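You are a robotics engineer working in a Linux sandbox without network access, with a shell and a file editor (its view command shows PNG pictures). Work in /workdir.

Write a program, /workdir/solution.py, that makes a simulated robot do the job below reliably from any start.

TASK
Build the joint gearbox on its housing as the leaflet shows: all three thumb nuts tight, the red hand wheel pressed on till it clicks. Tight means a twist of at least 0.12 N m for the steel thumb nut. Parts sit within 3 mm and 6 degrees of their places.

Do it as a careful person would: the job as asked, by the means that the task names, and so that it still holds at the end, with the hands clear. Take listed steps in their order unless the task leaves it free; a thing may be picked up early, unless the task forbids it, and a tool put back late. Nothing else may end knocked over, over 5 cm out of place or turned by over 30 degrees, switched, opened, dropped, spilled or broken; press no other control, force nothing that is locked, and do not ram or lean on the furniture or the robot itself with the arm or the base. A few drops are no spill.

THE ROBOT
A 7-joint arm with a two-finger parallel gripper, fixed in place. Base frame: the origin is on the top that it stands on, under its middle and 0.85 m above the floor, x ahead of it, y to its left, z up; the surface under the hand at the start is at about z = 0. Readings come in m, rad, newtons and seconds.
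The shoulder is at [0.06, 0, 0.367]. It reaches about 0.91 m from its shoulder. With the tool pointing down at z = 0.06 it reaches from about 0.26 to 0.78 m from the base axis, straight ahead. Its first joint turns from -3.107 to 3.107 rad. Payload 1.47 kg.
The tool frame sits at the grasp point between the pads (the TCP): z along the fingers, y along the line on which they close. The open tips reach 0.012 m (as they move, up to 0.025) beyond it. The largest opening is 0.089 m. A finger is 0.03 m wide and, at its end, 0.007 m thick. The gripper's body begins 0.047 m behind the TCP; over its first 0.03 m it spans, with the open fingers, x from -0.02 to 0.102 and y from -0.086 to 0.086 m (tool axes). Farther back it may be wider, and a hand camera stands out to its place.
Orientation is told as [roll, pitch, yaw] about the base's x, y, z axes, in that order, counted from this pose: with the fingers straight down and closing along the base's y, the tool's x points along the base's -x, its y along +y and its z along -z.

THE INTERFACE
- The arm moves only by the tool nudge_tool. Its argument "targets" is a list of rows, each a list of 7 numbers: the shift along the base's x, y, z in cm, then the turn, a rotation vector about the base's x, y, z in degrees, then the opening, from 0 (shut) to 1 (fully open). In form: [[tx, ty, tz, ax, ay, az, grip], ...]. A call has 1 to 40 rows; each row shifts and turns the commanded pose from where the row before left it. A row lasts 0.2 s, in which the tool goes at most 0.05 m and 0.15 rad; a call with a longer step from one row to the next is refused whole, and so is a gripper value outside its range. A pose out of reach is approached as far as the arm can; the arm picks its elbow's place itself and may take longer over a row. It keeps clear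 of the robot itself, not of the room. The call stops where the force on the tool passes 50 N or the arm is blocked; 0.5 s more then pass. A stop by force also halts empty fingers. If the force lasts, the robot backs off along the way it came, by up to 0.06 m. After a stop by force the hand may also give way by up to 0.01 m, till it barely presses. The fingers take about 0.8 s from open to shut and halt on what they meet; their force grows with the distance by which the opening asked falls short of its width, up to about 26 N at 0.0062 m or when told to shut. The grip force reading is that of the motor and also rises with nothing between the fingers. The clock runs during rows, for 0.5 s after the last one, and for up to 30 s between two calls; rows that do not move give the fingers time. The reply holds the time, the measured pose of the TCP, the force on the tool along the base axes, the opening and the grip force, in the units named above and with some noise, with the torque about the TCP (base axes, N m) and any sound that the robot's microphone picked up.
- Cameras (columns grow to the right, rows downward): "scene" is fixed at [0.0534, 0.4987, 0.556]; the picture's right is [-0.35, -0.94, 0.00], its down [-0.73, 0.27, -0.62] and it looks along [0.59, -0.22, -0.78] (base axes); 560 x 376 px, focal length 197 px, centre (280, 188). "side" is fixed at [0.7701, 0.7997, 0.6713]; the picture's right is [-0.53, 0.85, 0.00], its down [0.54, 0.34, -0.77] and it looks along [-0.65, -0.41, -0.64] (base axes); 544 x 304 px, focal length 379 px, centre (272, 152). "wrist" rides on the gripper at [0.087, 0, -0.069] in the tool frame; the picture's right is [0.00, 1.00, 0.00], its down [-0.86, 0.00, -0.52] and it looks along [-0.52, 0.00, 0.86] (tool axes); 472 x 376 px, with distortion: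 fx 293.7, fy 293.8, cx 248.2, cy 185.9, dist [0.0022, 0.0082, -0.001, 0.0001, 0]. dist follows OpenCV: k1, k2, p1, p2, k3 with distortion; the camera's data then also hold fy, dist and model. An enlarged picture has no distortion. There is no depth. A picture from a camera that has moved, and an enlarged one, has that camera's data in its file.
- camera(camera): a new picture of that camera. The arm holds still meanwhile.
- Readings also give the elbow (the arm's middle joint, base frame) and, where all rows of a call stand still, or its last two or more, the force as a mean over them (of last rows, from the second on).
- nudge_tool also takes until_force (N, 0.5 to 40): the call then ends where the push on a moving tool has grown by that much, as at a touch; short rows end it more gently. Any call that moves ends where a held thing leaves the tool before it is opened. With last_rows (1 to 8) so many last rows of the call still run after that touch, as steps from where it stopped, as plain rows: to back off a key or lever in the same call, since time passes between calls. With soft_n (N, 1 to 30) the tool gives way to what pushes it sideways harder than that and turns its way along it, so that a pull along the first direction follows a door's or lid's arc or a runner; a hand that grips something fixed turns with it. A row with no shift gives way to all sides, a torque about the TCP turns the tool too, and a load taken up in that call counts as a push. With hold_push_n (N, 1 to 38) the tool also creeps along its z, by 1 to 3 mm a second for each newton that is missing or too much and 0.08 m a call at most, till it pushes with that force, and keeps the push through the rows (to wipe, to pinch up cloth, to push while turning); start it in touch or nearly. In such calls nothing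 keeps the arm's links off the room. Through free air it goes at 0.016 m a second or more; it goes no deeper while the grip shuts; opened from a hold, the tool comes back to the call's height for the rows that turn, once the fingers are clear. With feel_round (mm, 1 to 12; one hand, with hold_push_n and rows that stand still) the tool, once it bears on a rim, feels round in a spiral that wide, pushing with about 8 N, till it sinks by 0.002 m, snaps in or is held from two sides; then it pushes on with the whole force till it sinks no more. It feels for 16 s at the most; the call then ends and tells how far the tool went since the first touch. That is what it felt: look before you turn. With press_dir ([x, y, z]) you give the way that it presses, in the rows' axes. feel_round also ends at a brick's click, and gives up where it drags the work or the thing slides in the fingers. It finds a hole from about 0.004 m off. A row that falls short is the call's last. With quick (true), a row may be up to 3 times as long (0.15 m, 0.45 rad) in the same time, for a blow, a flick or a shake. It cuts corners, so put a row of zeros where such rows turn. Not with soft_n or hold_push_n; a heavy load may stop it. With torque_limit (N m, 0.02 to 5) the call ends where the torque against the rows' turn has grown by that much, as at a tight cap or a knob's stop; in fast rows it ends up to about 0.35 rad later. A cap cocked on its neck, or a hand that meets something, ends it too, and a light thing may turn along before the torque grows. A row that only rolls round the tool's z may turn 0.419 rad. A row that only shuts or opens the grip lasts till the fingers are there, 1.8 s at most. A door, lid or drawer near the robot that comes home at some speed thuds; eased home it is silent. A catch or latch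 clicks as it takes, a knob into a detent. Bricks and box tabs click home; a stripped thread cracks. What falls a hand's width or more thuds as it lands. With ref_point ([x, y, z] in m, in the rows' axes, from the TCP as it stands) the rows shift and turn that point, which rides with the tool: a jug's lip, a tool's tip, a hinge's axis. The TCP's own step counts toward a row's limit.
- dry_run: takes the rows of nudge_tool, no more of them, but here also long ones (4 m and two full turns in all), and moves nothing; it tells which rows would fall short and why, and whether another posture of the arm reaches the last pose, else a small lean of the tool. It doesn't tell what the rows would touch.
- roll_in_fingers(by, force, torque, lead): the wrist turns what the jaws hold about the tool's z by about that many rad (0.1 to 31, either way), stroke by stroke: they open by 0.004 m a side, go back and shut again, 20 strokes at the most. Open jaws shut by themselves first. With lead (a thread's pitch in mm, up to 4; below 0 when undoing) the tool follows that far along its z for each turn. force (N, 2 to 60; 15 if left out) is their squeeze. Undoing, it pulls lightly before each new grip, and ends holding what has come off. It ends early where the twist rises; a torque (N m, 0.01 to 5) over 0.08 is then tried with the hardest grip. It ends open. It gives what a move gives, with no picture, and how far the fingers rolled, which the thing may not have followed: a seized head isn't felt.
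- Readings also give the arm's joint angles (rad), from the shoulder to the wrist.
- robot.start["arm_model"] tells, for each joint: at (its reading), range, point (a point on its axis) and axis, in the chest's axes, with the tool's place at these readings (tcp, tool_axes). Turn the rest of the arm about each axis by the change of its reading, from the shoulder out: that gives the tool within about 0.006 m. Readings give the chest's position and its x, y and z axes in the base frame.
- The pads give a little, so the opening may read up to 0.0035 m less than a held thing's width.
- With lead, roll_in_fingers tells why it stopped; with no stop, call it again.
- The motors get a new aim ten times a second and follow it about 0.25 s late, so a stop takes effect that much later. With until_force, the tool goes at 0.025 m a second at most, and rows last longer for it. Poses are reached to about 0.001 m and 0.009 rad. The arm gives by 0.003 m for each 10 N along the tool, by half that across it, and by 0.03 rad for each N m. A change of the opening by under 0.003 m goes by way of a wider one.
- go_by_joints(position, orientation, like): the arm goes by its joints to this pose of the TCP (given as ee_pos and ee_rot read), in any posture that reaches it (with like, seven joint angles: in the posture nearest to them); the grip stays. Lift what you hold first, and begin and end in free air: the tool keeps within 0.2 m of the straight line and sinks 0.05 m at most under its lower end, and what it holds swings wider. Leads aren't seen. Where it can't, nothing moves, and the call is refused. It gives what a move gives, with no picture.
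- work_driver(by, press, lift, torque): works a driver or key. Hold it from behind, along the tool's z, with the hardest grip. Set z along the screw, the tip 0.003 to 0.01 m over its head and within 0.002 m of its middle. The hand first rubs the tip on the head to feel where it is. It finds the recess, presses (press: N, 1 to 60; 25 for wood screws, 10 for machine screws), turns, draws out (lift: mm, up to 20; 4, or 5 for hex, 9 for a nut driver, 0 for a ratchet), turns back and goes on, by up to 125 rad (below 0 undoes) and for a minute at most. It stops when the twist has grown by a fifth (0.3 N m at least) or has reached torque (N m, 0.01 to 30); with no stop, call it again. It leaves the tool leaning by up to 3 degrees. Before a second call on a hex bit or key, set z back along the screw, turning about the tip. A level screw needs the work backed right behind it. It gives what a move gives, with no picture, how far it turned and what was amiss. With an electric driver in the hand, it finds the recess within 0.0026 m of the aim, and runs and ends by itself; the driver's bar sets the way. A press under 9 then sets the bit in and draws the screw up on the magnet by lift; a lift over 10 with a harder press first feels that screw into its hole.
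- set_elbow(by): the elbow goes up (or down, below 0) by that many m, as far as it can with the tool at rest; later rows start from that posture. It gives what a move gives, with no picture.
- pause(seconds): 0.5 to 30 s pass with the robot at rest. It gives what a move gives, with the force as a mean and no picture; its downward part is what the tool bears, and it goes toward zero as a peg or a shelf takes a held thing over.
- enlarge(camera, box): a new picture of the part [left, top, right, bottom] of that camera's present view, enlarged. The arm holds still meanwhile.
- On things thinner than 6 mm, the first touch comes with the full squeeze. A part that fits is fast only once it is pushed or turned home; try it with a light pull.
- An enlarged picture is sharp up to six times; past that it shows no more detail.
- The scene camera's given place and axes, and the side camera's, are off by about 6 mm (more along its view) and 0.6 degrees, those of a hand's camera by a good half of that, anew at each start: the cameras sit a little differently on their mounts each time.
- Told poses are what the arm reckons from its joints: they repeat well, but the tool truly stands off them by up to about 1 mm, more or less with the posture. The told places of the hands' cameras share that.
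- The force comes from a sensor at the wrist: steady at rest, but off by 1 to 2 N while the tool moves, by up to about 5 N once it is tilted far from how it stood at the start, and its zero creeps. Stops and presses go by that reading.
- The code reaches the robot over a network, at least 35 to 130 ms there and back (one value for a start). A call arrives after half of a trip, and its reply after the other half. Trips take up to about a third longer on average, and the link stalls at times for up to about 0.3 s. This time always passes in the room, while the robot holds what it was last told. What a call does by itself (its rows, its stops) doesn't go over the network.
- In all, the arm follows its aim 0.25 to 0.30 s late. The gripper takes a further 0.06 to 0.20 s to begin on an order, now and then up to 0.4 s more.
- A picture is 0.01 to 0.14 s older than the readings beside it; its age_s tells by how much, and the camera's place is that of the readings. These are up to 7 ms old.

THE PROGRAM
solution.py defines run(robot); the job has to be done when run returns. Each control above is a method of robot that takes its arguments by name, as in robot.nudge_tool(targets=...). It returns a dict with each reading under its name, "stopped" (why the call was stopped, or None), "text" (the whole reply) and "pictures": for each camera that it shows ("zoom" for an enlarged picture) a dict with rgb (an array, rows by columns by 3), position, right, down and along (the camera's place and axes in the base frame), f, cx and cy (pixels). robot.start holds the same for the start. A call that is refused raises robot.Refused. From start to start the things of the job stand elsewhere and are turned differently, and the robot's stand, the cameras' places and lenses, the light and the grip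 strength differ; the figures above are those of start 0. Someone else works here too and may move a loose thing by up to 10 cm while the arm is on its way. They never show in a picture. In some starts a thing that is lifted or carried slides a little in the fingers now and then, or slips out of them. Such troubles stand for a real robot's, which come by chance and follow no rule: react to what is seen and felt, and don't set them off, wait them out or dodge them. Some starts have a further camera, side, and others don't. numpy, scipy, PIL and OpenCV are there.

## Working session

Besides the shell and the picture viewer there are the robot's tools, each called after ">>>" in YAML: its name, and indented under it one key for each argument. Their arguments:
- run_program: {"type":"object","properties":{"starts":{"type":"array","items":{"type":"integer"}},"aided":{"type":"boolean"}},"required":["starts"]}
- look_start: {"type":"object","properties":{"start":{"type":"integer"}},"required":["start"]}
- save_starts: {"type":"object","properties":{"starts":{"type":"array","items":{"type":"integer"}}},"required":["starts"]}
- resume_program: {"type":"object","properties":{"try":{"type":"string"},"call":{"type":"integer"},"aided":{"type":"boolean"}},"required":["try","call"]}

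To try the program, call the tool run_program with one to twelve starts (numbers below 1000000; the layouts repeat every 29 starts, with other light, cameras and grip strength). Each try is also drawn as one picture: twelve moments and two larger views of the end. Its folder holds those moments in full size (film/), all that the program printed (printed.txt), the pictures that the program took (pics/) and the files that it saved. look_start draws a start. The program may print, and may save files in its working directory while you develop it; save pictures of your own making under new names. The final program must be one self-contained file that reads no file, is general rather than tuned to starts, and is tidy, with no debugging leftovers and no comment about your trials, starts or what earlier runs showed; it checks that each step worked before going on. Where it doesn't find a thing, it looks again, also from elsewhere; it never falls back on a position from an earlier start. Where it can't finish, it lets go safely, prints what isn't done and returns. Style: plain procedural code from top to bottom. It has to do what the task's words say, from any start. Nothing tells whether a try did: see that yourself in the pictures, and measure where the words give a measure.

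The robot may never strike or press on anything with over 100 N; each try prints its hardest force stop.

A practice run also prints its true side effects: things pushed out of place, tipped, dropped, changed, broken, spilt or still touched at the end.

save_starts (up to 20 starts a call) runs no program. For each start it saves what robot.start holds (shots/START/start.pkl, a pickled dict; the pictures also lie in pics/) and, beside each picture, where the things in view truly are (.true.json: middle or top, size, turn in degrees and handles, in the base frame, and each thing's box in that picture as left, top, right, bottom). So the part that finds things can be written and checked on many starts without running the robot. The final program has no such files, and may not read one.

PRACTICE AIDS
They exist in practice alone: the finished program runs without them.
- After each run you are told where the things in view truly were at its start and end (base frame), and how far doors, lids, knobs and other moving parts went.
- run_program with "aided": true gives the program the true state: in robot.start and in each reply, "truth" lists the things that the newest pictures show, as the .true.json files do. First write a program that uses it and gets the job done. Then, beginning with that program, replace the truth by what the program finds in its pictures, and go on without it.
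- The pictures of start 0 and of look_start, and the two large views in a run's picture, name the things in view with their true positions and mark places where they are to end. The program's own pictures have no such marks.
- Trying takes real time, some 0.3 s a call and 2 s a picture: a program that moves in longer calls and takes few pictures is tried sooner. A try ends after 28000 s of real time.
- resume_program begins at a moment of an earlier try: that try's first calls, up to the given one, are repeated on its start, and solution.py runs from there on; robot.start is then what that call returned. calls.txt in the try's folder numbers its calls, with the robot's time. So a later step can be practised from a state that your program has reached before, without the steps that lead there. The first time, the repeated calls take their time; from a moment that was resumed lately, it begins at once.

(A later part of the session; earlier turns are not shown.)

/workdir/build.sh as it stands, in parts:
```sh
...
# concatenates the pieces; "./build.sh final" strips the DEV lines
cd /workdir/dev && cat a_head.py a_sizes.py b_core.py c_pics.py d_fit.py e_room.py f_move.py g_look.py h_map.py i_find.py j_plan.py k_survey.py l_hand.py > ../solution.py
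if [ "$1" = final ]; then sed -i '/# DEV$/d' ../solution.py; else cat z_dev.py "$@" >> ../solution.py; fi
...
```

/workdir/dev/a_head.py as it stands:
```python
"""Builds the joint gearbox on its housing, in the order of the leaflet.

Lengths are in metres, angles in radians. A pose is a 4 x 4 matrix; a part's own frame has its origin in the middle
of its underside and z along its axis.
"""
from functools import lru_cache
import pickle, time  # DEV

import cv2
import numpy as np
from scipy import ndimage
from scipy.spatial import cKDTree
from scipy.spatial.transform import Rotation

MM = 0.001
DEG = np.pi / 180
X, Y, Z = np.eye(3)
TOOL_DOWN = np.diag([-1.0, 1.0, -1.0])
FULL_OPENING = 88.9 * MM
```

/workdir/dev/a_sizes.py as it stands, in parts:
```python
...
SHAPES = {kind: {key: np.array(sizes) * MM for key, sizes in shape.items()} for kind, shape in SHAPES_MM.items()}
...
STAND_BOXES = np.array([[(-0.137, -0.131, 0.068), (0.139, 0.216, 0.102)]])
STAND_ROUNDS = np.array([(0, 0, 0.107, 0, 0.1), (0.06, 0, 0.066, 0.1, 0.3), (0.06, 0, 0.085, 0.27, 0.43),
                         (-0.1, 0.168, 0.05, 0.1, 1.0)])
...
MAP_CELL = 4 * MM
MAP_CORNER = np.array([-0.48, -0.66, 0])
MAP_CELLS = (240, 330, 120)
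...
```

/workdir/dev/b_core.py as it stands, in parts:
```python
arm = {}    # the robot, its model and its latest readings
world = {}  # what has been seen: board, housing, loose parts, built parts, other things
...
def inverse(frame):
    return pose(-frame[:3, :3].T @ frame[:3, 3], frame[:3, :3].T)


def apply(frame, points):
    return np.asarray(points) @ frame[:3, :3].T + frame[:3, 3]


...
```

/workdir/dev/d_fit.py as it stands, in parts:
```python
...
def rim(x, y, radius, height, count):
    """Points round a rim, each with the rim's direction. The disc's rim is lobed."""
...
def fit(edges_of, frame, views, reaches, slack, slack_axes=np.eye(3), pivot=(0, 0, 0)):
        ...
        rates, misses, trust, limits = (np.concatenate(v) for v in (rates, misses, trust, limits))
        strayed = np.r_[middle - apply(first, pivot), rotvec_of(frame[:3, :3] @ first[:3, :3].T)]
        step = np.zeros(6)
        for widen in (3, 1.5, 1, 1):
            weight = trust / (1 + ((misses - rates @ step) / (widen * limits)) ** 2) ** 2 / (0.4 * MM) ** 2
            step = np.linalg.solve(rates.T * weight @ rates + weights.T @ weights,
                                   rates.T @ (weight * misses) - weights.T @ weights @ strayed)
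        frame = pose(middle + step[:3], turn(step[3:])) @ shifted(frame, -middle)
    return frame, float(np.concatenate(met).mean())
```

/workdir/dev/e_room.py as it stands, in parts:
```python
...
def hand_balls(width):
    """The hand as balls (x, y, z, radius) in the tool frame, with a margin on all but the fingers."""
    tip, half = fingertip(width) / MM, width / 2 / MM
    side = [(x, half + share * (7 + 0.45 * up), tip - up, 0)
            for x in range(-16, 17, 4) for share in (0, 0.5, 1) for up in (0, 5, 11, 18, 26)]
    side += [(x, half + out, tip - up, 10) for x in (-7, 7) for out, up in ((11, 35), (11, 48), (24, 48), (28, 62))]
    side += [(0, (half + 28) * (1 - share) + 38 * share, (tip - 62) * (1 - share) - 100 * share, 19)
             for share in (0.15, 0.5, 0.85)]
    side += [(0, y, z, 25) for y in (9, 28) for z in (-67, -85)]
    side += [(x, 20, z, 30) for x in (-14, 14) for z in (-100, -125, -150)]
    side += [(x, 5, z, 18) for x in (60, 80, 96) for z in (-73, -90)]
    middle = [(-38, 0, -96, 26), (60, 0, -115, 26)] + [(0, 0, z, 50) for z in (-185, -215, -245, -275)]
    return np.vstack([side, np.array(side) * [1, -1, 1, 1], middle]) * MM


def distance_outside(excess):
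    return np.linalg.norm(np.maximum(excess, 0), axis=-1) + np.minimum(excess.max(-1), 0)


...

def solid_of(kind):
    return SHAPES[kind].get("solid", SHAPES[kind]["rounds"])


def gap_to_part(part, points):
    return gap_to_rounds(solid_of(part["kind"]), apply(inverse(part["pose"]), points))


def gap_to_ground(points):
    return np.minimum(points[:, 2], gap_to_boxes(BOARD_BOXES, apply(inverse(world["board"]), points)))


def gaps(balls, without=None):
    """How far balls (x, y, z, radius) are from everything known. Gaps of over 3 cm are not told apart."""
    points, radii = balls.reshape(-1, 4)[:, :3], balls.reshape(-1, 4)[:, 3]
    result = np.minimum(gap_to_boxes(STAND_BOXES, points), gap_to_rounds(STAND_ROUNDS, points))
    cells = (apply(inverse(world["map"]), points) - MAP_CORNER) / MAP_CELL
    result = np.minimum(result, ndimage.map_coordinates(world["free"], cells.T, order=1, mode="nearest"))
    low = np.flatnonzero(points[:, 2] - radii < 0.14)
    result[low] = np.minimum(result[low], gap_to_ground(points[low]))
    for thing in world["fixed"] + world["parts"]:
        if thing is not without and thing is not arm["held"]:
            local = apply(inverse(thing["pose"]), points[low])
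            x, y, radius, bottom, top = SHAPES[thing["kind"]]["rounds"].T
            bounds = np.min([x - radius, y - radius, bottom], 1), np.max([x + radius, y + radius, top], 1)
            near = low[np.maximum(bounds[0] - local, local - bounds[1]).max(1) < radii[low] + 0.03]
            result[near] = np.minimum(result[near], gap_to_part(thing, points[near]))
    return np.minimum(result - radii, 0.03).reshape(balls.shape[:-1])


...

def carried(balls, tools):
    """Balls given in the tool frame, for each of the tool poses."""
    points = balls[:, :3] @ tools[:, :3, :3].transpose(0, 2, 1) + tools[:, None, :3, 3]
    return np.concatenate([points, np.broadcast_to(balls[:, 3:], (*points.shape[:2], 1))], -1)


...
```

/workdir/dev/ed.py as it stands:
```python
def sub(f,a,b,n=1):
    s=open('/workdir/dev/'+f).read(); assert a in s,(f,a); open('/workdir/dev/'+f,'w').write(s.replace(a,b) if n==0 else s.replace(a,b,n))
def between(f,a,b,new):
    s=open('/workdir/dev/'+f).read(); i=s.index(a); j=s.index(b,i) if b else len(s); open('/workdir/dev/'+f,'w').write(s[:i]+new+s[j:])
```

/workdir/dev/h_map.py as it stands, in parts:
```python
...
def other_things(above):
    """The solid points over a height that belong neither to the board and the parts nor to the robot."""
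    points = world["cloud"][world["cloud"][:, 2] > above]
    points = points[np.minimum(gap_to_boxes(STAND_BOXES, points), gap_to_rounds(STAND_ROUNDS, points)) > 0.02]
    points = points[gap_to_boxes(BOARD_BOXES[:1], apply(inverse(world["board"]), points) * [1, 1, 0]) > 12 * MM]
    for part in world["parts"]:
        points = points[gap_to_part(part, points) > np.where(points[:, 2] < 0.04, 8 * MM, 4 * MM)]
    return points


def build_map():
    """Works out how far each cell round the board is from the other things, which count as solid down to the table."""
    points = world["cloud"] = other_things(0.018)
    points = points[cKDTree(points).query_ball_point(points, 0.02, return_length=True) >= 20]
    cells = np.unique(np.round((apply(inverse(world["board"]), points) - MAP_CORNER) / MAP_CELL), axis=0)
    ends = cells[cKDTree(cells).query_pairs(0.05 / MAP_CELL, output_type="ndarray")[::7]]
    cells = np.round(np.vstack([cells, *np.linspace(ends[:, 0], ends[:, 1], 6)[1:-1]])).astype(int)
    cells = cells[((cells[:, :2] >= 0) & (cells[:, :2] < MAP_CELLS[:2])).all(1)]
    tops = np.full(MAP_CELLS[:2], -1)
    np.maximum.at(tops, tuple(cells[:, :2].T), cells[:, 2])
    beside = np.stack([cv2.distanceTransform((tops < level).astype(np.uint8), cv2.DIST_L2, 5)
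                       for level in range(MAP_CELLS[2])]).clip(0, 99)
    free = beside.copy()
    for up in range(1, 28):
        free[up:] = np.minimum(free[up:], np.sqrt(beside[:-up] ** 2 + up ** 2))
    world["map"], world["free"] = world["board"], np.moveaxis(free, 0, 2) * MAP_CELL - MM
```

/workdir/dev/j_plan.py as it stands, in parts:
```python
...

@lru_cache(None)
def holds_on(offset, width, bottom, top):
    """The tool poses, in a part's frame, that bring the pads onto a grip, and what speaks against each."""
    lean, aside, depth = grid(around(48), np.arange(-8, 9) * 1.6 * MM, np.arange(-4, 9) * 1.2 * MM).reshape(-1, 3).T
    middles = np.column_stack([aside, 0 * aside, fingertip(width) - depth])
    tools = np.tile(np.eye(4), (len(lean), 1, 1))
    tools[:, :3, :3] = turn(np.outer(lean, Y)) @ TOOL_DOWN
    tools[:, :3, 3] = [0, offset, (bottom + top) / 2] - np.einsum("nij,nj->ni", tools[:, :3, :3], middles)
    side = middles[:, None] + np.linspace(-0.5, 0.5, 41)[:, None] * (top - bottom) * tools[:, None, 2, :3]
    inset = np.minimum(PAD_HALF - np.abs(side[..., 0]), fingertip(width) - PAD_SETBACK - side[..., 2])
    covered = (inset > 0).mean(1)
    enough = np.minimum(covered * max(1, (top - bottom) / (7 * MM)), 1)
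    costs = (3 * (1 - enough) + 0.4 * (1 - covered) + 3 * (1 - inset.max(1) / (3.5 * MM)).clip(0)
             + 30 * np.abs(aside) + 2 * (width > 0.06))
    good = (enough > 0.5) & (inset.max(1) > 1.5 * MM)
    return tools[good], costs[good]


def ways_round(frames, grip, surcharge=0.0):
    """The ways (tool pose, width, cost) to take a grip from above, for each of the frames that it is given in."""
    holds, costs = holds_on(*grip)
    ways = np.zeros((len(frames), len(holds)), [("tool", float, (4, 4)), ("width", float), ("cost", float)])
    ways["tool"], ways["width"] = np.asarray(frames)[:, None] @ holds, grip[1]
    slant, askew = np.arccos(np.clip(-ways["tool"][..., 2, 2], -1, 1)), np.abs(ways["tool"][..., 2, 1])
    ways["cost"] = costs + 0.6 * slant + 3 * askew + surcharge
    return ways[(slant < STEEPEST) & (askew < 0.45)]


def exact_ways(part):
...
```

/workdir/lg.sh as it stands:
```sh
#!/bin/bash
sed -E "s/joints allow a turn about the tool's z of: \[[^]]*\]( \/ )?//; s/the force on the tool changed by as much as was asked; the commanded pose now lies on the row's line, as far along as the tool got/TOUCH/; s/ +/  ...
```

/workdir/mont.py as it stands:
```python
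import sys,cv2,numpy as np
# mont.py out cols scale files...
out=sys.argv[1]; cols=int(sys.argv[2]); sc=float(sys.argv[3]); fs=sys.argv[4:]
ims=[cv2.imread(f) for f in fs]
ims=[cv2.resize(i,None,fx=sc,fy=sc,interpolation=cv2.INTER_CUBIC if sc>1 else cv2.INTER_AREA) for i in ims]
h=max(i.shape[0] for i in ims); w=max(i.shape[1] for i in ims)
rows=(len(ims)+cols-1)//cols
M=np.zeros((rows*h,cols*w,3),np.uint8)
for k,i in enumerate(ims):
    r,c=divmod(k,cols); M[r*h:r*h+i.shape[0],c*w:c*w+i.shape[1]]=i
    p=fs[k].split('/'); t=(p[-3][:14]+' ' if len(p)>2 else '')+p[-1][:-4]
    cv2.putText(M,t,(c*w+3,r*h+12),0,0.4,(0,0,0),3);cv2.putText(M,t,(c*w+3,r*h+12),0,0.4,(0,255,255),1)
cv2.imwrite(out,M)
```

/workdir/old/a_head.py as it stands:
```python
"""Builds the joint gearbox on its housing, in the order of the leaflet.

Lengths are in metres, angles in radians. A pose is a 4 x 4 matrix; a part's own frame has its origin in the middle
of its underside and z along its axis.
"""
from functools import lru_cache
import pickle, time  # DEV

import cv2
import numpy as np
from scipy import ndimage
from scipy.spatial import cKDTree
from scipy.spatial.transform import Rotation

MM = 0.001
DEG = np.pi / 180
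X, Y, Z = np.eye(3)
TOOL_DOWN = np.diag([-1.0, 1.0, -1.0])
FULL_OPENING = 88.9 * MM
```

```bash
cd /workdir && ./lg.sh runs/009_start15/log.txt | cut -c1-190 | awk -F'|' '$1>=345' | grep -v "until_force: 5" | head -90; echo; ./lg.sh runs/009_start2/log.txt | cut -c1-170 | awk -F'|' '$1>=160 && $1<262' | grep -v "until_force: 5"
```

```text
347|723 close roller 0.95 0.88 [-1.53 -0.6 -0. ] [-0. 0. -0.]
350|728 grip 13.1 of 14.0 [0.68 0.23 0.59]
353|733 refused it found no way there; nothing moved [ 1.13 1.16 0.05 1.02 -0.62 0.61 -2.07] [0.97 0.19 0. 2.54 1.45 0.39 0.92]
354|733 refused it found no way there; nothing moved [ 1.13 1.16 0.05 1.02 -0.62 0.61 -2.07] [ 1.05 0.67 0.02 1.78 0.42 0.5 -0.57]
357|742 swing [ 1.28 0.56 -0.22 1.92 0.35 0.64 0.41] [0.97 0.19 0. 2.54 1.45 0.39 0.92] stopped: the held thing left the tool; the commanded pose is now the measured one
387|770 looked for roller [0.33 0.5 0.1 ] 0.13 4 [(0.89, array([343., 565., 25.]), 89)]
387|772 roller [ 9. -51.] [310.15 740.74 10. ] tilt 0 direct 1 lean 30 aside 0 slant 30 cost 4.5
391|781 close roller 0.92 0.88 [-0.19 -1.16 -0. ] [-0. -0. -0.]
394|785 grip 14.1 of 14.0 [ 0.9 0.17 -0.15]
399|795 hold roller 0.99 [ 0.24 -0.01 0.8 ] [-0.07 -0.1 0.66] w 14.1 [ 0.9 0. -0.9]
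401|799 glide [ 0. 0. -49.5] {until_force: 4} err [-0.02 0.55 26.77] F [ 0.8 0.1 -0.6] w 14.1 stopped in row 8: TOUCH
401|799 over 26.3
402|871 glide [0. 0. 0.] {hold_push_n: 8, feel_round: 2, press_dir: [0, 0, -1]} err [ 0.2 -1.2 -28.7] F [ 1.2 -0.71 6.1 ] w 13.1 the tool went since the first touch: [-0.0001, 0.0003, -0.001
403|874 glide [0. 0. 1.93] {until_force: 4} err [ 0.1 -0.2 -1.63] F [0.7 2.2 1.7] w 13.1 
403|874 over -2.2
406|879 seat roller 0.96 [ 0.99 -0.51 -0.55] [ 0. -0. 0.]
406|879 roller [ 40. -33.] [343.19 564.6 25.03] tilt 90 direct 1 lean 30 aside -11 slant 60 cost 4.9
411|887 close roller 0.96 0.95 [-0.02 -1.08 0.1 ] [0.51 0.22 0.09]
414|893 grip 14.1 of 14.0 [ 1.88 -0.37 0.05]
416|897 refused it found no way there; nothing moved [ 0.78 0.84 0.05 1.81 1.64 0.9 -2.58] [0.76 0.27 0. 2.29 0.79 0.77 0.9 ]
421|909 hold roller 0.95 [-0.09 -0.05 -0.17] [-0.01 -0.91 0.48] w 13.1 [ 0.8 0. -0.8]
423|914 glide [ 0. 0. -49.5] {until_force: 4} err [ 0.39 -0.11 26.83] F [ 1.8 -0.4 -0.7] w 13.4 stopped in row 8: TOUCH
423|914 over 26.3
424|988 glide [0. 0. 0.] {hold_push_n: 8, feel_round: 2, press_dir: [0, 0, -1]} err [ 0.4 -0.2 -27.8] F [ 2.78 -0.79 5.99] w 13.1 the tool went since the first touch: [-0.0001, 0.0004, -0.00
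425|992 glide [0. 0. 0.97] {until_force: 4} err [-0.2 -0.3 -0.87] F [ 1.6 -0.2 -0.4] w 13.1 stopped in row 1: TOUCH
425|992 over -1.4
428|996 seat roller 0.97 [ 0.01 -0.14 -0.01] [0. 0. 0.]
428|997 ring [0 0] [320.33 174.86 30. ] tilt 0 direct 1 lean 0 aside 0 slant 0 cost 1.0
432|1002 close ring 0.87 1.00 [-0.84 0.34 -0. ] [ 0. -0. 0.03]
435|1008 grip 26.2 of 27.4 [0.31 0.19 0.26]
440|1019 hold ring 0.94 [-0.36 -0.53 0.13] [-0.02 0.04 0.98] w 26.2 [ 0.4 0.4 -1.8]
442|1030 glide [ 0. 0. -41.5] {until_force: 4} err [-0.46 0.05 0.28] F [-0.5 0.8 -1.9] w 26.2 stopped in row 11: TOUCH
442|1030 over -0.4
445|1035 seat ring 0.82 [-0.01 -0.45 0. ] [ 0. 0. -0.08]
445|1035 nut [52. 0.] [123.77 542.96 7. ] tilt 0 direct 1 lean 0 aside 0 slant 0 cost 2.7
450|1041 close nut 0.83 0.86 [-0.35 0.18 -0. ] [ 0. -0. 0.]
453|1046 grip 20.8 of 21.6 [ 0.38 0.04 -0.04]
458|1056 hold nut 0.87 [ 0.13 -0.06 0.42] [-0.05 0.7 0.04] w 20.8 [ 0.2 0.3 -0.5]
460|1060 glide [ 0. 0. -12.5] {until_force: 4} err [0.06 0.04 0.58] F [ 0.5 0.2 -0.6] w 20.8 
460|1060 over 0.1
461|1205 roll [316.7 408.8 102. ] None fingers rolled: 17.628 / strokes: 7 [chest axes, fingers rolled, strokes]
463|1350 roll [317.1 408.7 101. ] None fingers rolled: 15.708 / strokes: 6 [chest axes, fingers rolled, strokes]
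465|1438 roll [317.8 408.3 100.4] the twist at the wrist rose to the torque asked for fingers rolled: 5.76 / strokes: 4 / stopped: the twist at the wrist rose to the torque asked for [chest 
469|1442 seat nut 0.88 [-0.19 -0.46 -0. ] [-0. 0. -0.]
469|1450 nut [-26. 45.] [241.06 705.84 25. ] tilt 0 direct 0 lean 10 aside 6 slant 10 cost 1.4
473|1459 close nut 0.86 0.82 [ 0. -0.4 -0. ] [-0. -0. 0.]
476|1465 grip 20.8 of 21.6 [ 0.53 0.69 -0.66]
480|1472 hold nut 0.89 [-0.03 -0.46 -0.03] [-0.07 1.92 -1.67] w 20.8 [ 0.6 0.4 -1.1]
483|1477 glide [ 0. 0. -7.] {until_force: 2.5} err [-0.47 1.29 2.77] F [ 0.6 0.5 -0.5] w 20.8 stopped in row 6: TOUCH
485|1480 nut [-26. 45.] [ 55.63 529.88 7. ] tilt 0 direct 1 lean 0 aside 0 slant 0 cost 0.4
489|1483 close nut 0.87 0.76 [-1.55 1.34 -0. ] [ 0. -0. 0.]
492|1487 grip 22.1 of 21.6 [ 0.23 0.5 -0.28]
497|1494 hold nut 0.90 [ 0.07 -0.68 0.3 ] [-0.18 0.69 0.1 ] w 22.1 [ 0.3 0.6 -0.9]
499|1497 glide [ 0. 0. -12.5] {until_force: 4} err [0.04 0.3 3.3 ] F [ 0.5 0.6 -1. ] w 22.1 stopped in row 4: TOUCH
499|1497 over 2.8
500|1611 roll [240.6 455.3 105.8] None fingers rolled: 18.675 / strokes: 7 [chest axes, fingers rolled, strokes]
502|1738 roll [239.6 453.9 103.4] None fingers rolled: 15.708 / strokes: 6 [chest axes, fingers rolled, strokes]
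504|1836 roll [239.4 454.3 101.5] the twist at the wrist rose to the torque asked for fingers rolled: 6.336 / strokes: 5 / stopped: the twist at the wrist rose to the torque asked for [chest
508|1841 seat nut 0.86 [-0.14 -0.33 0. ] [ 0. -0. 0.]
508|1841 nut [-26. -45.] [120.86 686.11 7. ] tilt 0 direct 1 lean 0 aside 0 slant 0 cost 0.6
512|1847 close nut 0.85 0.83 [-0.16 -0.23 -0. ] [ 0. -0. 0.]
515|1851 grip 21.8 of 21.6 [ 0.24 0.95 -0.37]
520|1860 hold nut 0.87 [ 0.08 -0.21 0.27] [-0.03 1.19 0.07] w 21.8 [ 0.3 0.7 -1. ]
522|1863 glide [ 0. 0. -12.5] {until_force: 4} err [-0.15 -0.5 0.73] F [ 0.3 1. -0.8] w 21.8 
522|1863 over 0.2
523|2006 roll [240.8 363.9 102.9] None fingers rolled: 17.802 / strokes: 7 [chest axes, fingers rolled, strokes]
525|2181 roll [240.4 363.8 101.5] None fingers rolled: 15.708 / strokes: 6 [chest axes, fingers rolled, strokes]
527|2309 roll [241.1 364. 100.9] the twist at the wrist rose to the torque asked for fingers rolled: 5.76 / strokes: 4 / stopped: the twist at the wrist rose to the torque asked for [chest a
531|2314 seat nut 0.87 [ 0.1 -1.49 -0.04] [-0. 0. -0.]
531|2318 flange [0 0] [195.3 154.95 37. ] tilt 0 direct 1 lean 30 aside 11 slant 30 cost 2.5
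535|2329 close flange 0.86 0.95 [-0.75 0.25 -0. ] [ 0. -0. 0.14]
538|2340 grip 26.9 of 28.0 [0.6 0.48 0.15]
543|2354 hold flange 0.91 [-0.11 -0.37 0.47] [-0.09 0.22 0.08] w 26.9 [ 0.5 0.4 -1.1]
545|2364 glide [ 0. 0. -41.5] {until_force: 4} err [-0.49 -0.24 0.09] F [ 0.4 0.4 -0.9] w 26.9 
545|2364 over -0.4
548|2369 seat flange 0.90 [ 0.04 -0.11 -0.02] [ 0. -0. 0.]
548|2369 wheel [0 0] [116.84 479.98 9. ] tilt 0 direct 1 lean 0 aside 0 slant 0 cost 0.5
553|2377 close wheel 0.86 0.97 [-0.76 0.39 -0. ] [-0. -0. 0.]
556|2384 grip 33.6 of 33.0 [0.04 0.96 0.12]
561|2397 hold wheel 0.87 [ 0.19 -0.27 0.43] [-0.07 0.13 0.09] w 33.6 [ 0.1 1. -0.5]
563|2407 glide [ 0. 0. -20.5] {until_force: 4} err [ 0.33 -0.19 0.77] F [0. 0.8 2.5] w 33.6 
563|2407 over 0.3
564|2423 glide [0. 0. 0.] {hold_push_n: 30} err [ 1.23 0.41 -18.03] F [-2.37 -6.3 21.03] w 33.3 heard: snap
564|2423 over -18.5
567|2432 seat wheel 0.86 [ 0.28 -0.34 0. ] [-0. -0. 0.]

164|280 housing 0.67 4 [265.27 410.56 37.45] -0.2582056057105821 moved [-0.31 -0.61 -0.55]
164|280 shaft [0 0] [233.38 566.18 44.5 ] tilt 0 direct 1 lean 0 aside 0 slant 0 cost 0.5
168|285 close shaft 0.83 0.88 [-0.3 -1.04 -0. ] [ 0. -0. -1.68]
171|289 grip 12.0 of 12.0 [ 0.07 -0.03 -0.14]
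176|298 hold shaft 0.86 [-0.01 -0.4 0.05] [ 0.89 0.87 -1.36] w 12.0 [ 0. 0.3 -0.2]
178|303 glide [ 0. 0. -38.5] {until_force: 4} err [-0.11 0.21 0.65] F [0. 0.2 0.2] w 12.0 stopped in row 10: TOUCH
178|303 over 0.1
181|306 seat shaft 0.82 [-0.2 -0.21 0. ] [-0. -0. 2.79]
181|307 bearing [0 0] [379.96 518.38 24. ] tilt 0 direct 1 lean 0 aside 0 slant 0 cost 1.4
185|311 close bearing 0.95 1.00 [ 0.68 -0.64 -0. ] [ 0. -0. -0.]
188|315 grip 32.1 of 32.0 [-0.07 0.12 -0.05]
193|323 hold bearing 0.93 [-0.23 -0.68 -0.25] [-0.09 0.09 0.05] w 32.1 [-0.1 0. -0.5]
196|328 glide [ 0. 0. -44.5] {until_force: 4} err [-0.08 -0.28 0.46] F [ 0. 0. -0.5] w 32.1 
196|328 over -0.0
198|331 glide [ 0. 0. -16.5] {until_force: 4} err [-0.38 -0.31 12.66] F [-0.1 0. -0.1] w 32.1 stopped in row 3: TOUCH
198|331 over 12.2
199|338 glide [0. 0. 0.] {hold_push_n: 8, feel_round: 2, press_dir: [0, 0, -1]} err [ 1.1 0.8 -12.2] F [-0.89 -1.64 4.02] w 32.1 the tool went since the first touch: [0.0
200|340 glide [ 0. 0. -0.46] {until_force: 4} err [ 0.1 -0.1 0.46] F [-0.5 -0.2 -0.1] w 32.1 
200|340 over -0.0
203|344 seat bearing 0.42 [0.54 0.07 0. ] [ 0. -0. -0.]
203|345 disc [0 0] [197.84 265.87 28. ] tilt 0 direct 1 lean 0 aside 0 slant 0 cost 1.9
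208|350 close disc 0.96 0.81 [-0.1 -0.22 0. ] [0. 0. 0.04]
211|356 grip 40.7 of 41.0 [0.1 0.14 0.24]
216|363 hold disc 0.86 [-0.03 -0.9 0.31] [ 0.07 -0.2 0.09] w 40.7 [ 0. -0.1 -0.8]
218|369 glide [ 0. 0. -61.5] {until_force: 4} err [-0.35 0.57 11.49] F [ 0. -0.1 -0.9] w 40.7 stopped in row 15: TOUCH
218|369 over 11.0
219|428 glide [0. 0. 0.] {hold_push_n: 8, feel_round: 2, press_dir: [0, 0, -1]} err [ 2.2 0.1 -13.2] F [-0.45 -0.54 6.73] w 40.7 the tool went since the first touch: [0.0
220|432 glide [0. 0. 1.71] {until_force: 4} err [-0.2 -1.1 -1.51] F [-1.9 1.4 3.4] w 40.7 
220|432 over -2.0
223|437 seat disc 0.95 [ 1.51 -0.71 -0. ] [ 0. 0. -0.74]
223|448 roller [52. 0.] [275.2 523.27 28. ] tilt 0 direct 1 lean 20 aside 0 slant 20 cost 1.9
228|460 close roller 0.98 0.94 [ 0.18 -0.54 -0. ] [ 0. -0. -0.]
231|465 grip 14.0 of 14.0 [-0.3 0.06 -0.13]
236|472 hold roller 0.90 [ 0.12 -0.69 0.29] [ 0.05 0.16 -0.17] w 14.0 [-0.3 0. 0. ]
238|479 glide [ 0. 0. -49.5] {until_force: 4} err [ 0.36 0.59 10.4 ] F [-0.7 0.1 0.4] w 14.0 stopped in row 13: TOUCH
238|479 over 9.9
239|534 glide [0. 0. 0.] {hold_push_n: 8, feel_round: 2, press_dir: [0, 0, -1]} err [ 0.3 -0.2 -0.3] F [-1.82 -1.69 7.8 ] w 14.0 the tool went since the first touch: [0.0
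240|538 glide [ 0.3 -0.2 -10.4] {until_force: 4} err [-0.2 -0.3 10.1] F [-1.2 2.3 0.5] w 14.0 stopped in row 2: TOUCH
240|538 over 9.6
241|591 glide [0. 0. 0.] {hold_push_n: 8, feel_round: 3, press_dir: [0, 0, -1]} err [ 0.4 0.8 -0.2] F [-0.5 -0.46 7.51] w 14.0 the tool went since the first touch: [0.000
242|595 glide [ 0.4 0.8 -10.1] {until_force: 4} err [ 0.2 -0.1 9.4] F [-0.3 0.7 0.1] w 14.0 stopped in row 2: TOUCH
242|595 over 8.9
243|618 glide [0. 0. 0.] {hold_push_n: 8, feel_round: 4, press_dir: [0, 0, -1]} err [-0.2 -0.7 -0.5] F [-1.14 -0.83 7.53] w 14.0 the tool went since the first touch: [-0.
244|622 glide [ 0. 0. -8.9] {until_force: 4} err [0.1 0.1 8.9] F [-0.5 0. 0.5] w 14.0 stopped in row 2: TOUCH
244|622 over 8.4
247|626 seat roller 0.40 [-0.32 0.32 0.12] [ 0. -0. -0.]
247|629 roller [40. 33.] [131.6 452.78 10. ] tilt 0 direct 1 lean 10 aside -11 slant 10 cost 2.4
252|636 close roller 0.98 0.84 [-0.05 -0.85 0. ] [ 0. -0. 0.]
255|640 grip 14.0 of 14.0 [-0.38 -0.21 -0.28]
260|651 hold roller 0.89 [ 0.29 -0.17 0.67] [-0.04 2.18 1.75] w 14.0 [ 0. 0.3 -0.3]
```

```bash
cd /workdir && R=runs/009_start15; python3 mont.py pics/t.png 4 0.55 $R/s0175_hold_shaft.jpg $R/s0203_seat_bearing.jpg $R/s0221_seat_disc.jpg $R/s0440_hold_ring.jpg $R/s0445_seat_ring.jpg $R/s0458_hold_nut.jpg $R/s0548_seat_flange.jpg $R/s0567_seat_wheel.jpg
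```

```text
(no output)
```

View /workdir/pics/t.png

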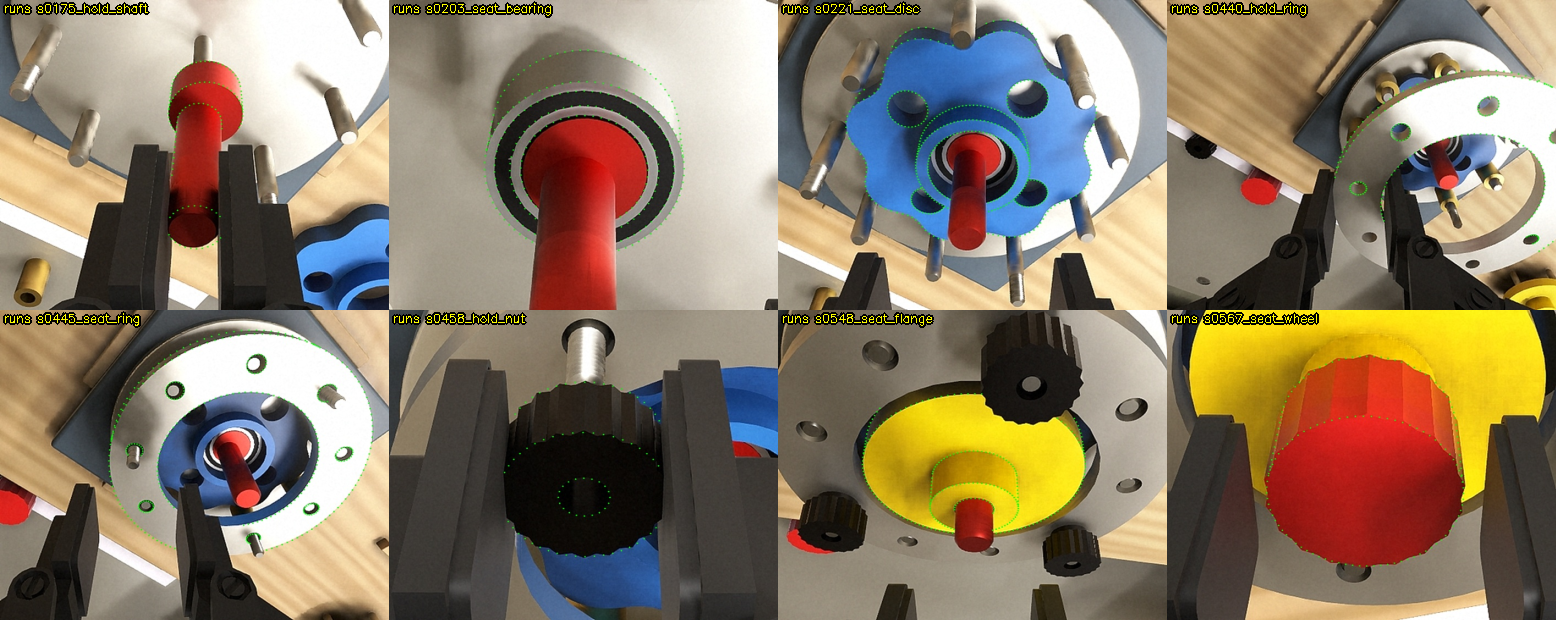

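```bash
cd /workdir && cat > /tmp/e2.py <<'EOF'
exec(open('/workdir/dev/ed.py').read())
between('e_room.py','    side = [(x, half + share * (7','    side += [(x, half + out, tip - up, 10)','''    side = [(x, half + out, tip, 0) for x in np.linspace(15, -15, 9) for out in (0, 3.5, 7)]
    side += [(x, half + out, tip - up, 0) for up in (3, 6, 9, 12, 15, 18, 22, 27)
             for x in range(-16, 17, 4 if up in (9, 22) else 32) for out in ((0, 3.5, 7) if up < 20 else (0, 7, 15))]
''')
between('e_room.py','def distance_outside','def solid_of','''def distance_outside(*excesses):
    """The signed distance to a solid, from how far a point lies beyond it in each of its directions."""
    return np.sqrt(sum(np.maximum(excess, 0) ** 2 for excess in excesses)) + np.minimum(reduce(np.maximum, excesses), 0)


def gap_to_boxes(boxes, points):
    points = np.ascontiguousarray(points.T)
    return reduce(np.minimum, (distance_outside(*np.maximum(low[:, None] - points, points - high[:, None]))
                               for low, high in boxes))


def gap_to_rounds(rounds, points):
    east, north, up = np.ascontiguousarray(points.T)
    return reduce(np.minimum, (distance_outside(np.sqrt((east - x) ** 2 + (north - y) ** 2) - radius,
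                                                np.maximum(bottom - up, up - top))
                               for x, y, radius, bottom, top in rounds))


def gap_to_stand(points):
    return np.minimum(gap_to_boxes(STAND_BOXES, points), gap_to_rounds(STAND_ROUNDS, points))


''')
between('e_room.py','def gaps(','def carried','''@lru_cache(None)
def rim_points(kind):
    return np.vstack([rim(x, y, radius, z, 16 if radius < 0.02 else 48)[:, :3]
                      for x, y, radius, *ends in SHAPES[kind]["rounds"] for z in ends])


def gaps(balls, without=None):
    """How far balls (x, y, z, radius) are from everything known. Gaps of over 2 cm are not told apart."""
    points, radii = balls.reshape(-1, 4)[:, :3], balls.reshape(-1, 4)[:, 3]
    cells = (apply(inverse(world["map"]), points) - MAP_CORNER) / MAP_CELL
    result = ndimage.map_coordinates(world["free"], cells.T, order=1, mode="nearest")
    near = np.flatnonzero(np.abs(points[:, 1]) - radii < 0.24)
    result[near] = np.minimum(result[near], gap_to_stand(points[near]))
    near = np.flatnonzero(points[:, 2] - radii < 0.05)
    result[near] = np.minimum(result[near], gap_to_ground(points[near]))
    low = np.flatnonzero(points[:, 2] - radii < 0.14)
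    least, most = (np.ascontiguousarray(points[low].T) + sign * (radii[low] + 0.02) for sign in (-1, 1))
    all_least, all_most = least.min(1, initial=9), most.max(1, initial=-9)
    for thing in world["fixed"] + world["parts"]:
        rims = apply(thing["pose"], rim_points(thing["kind"]))
        first, last = rims.min(0), rims.max(0)
        if thing is not without and thing is not arm["held"] and (first < all_most).all() and (last > all_least).all():
            near = low[((first[:, None] < most) & (last[:, None] > least)).all(0)]
            result[near] = np.minimum(result[near], gap_to_part(thing, points[near]))
    return np.minimum(result - radii, 0.02).reshape(balls.shape[:-1])


''')
sub('a_head.py','import lru_cache','import lru_cache, reduce')
sub('h_map.py','np.minimum(gap_to_boxes(STAND_BOXES, points), gap_to_rounds(STAND_ROUNDS, points)) > 0.02','gap_to_stand(points) > 0.02')
between('h_map.py','def build_map',None,'''def build_map():
    """Works out how far each cell round the board is from the other things, which count as solid down to the table."""
    points = other_things(0.018)
    points = points[cKDTree(points).query_ball_point(points, 0.02, return_length=True) >= 20]
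    for _ in range(2):
        points = np.array([points[group].mean(0) for group in cKDTree(points).query_ball_point(points, 8 * MM)])
        points = points.reshape(-1, 3)
    cells = (apply(inverse(world["board"]), points) - MAP_CORNER) / MAP_CELL
    cells = cells[np.unique(cells.round(), axis=0, return_index=True)[1]]
    ends = cells[cKDTree(cells).query_pairs(0.05 / MAP_CELL, output_type="ndarray")[::3]]
    halves = np.round(np.vstack([cells, *np.linspace(ends[:, 0], ends[:, 1], 6)[1:-1]]) * [2, 2, 1]).astype(int)
    tops = np.full(2 * np.array(MAP_CELLS[:2]), -1)
    halves = halves[((halves[:, :2] >= 0) & (halves[:, :2] < tops.shape)).all(1)]
    np.maximum.at(tops, tuple(halves[:, :2].T), halves[:, 2])
    beside = np.stack([cv2.distanceTransform((tops < level).astype(np.uint8), cv2.DIST_L2, 5)[::2, ::2] / 2
                       for level in range(MAP_CELLS[2])]).clip(0, 99)
    free = beside.copy()
    for up in range(1, 28):
        free[up:] = np.minimum(free[up:], np.sqrt(beside[:-up] ** 2 + up ** 2))
    world["map"], world["free"] = world["board"], np.moveaxis(free, 0, 2) * MAP_CELL - MM
''')
sub('d_fit.py','    return frame, float(np.concatenate(met).mean())','    met = np.concatenate(met)\n    return frame, float(met.sum() / max(len(met), 25))')
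EOF
python3 /tmp/e2.py && ls /tmp/world*.pkl
```

```text
/tmp/world0.pkl
/tmp/world1.pkl
/tmp/world10.pkl
/tmp/world12.pkl
/tmp/world16.pkl
/tmp/world21.pkl
/tmp/world22.pkl
/tmp/world23.pkl
/tmp/world3.pkl
/tmp/world4.pkl
/tmp/world7.pkl
/tmp/world8.pkl
```

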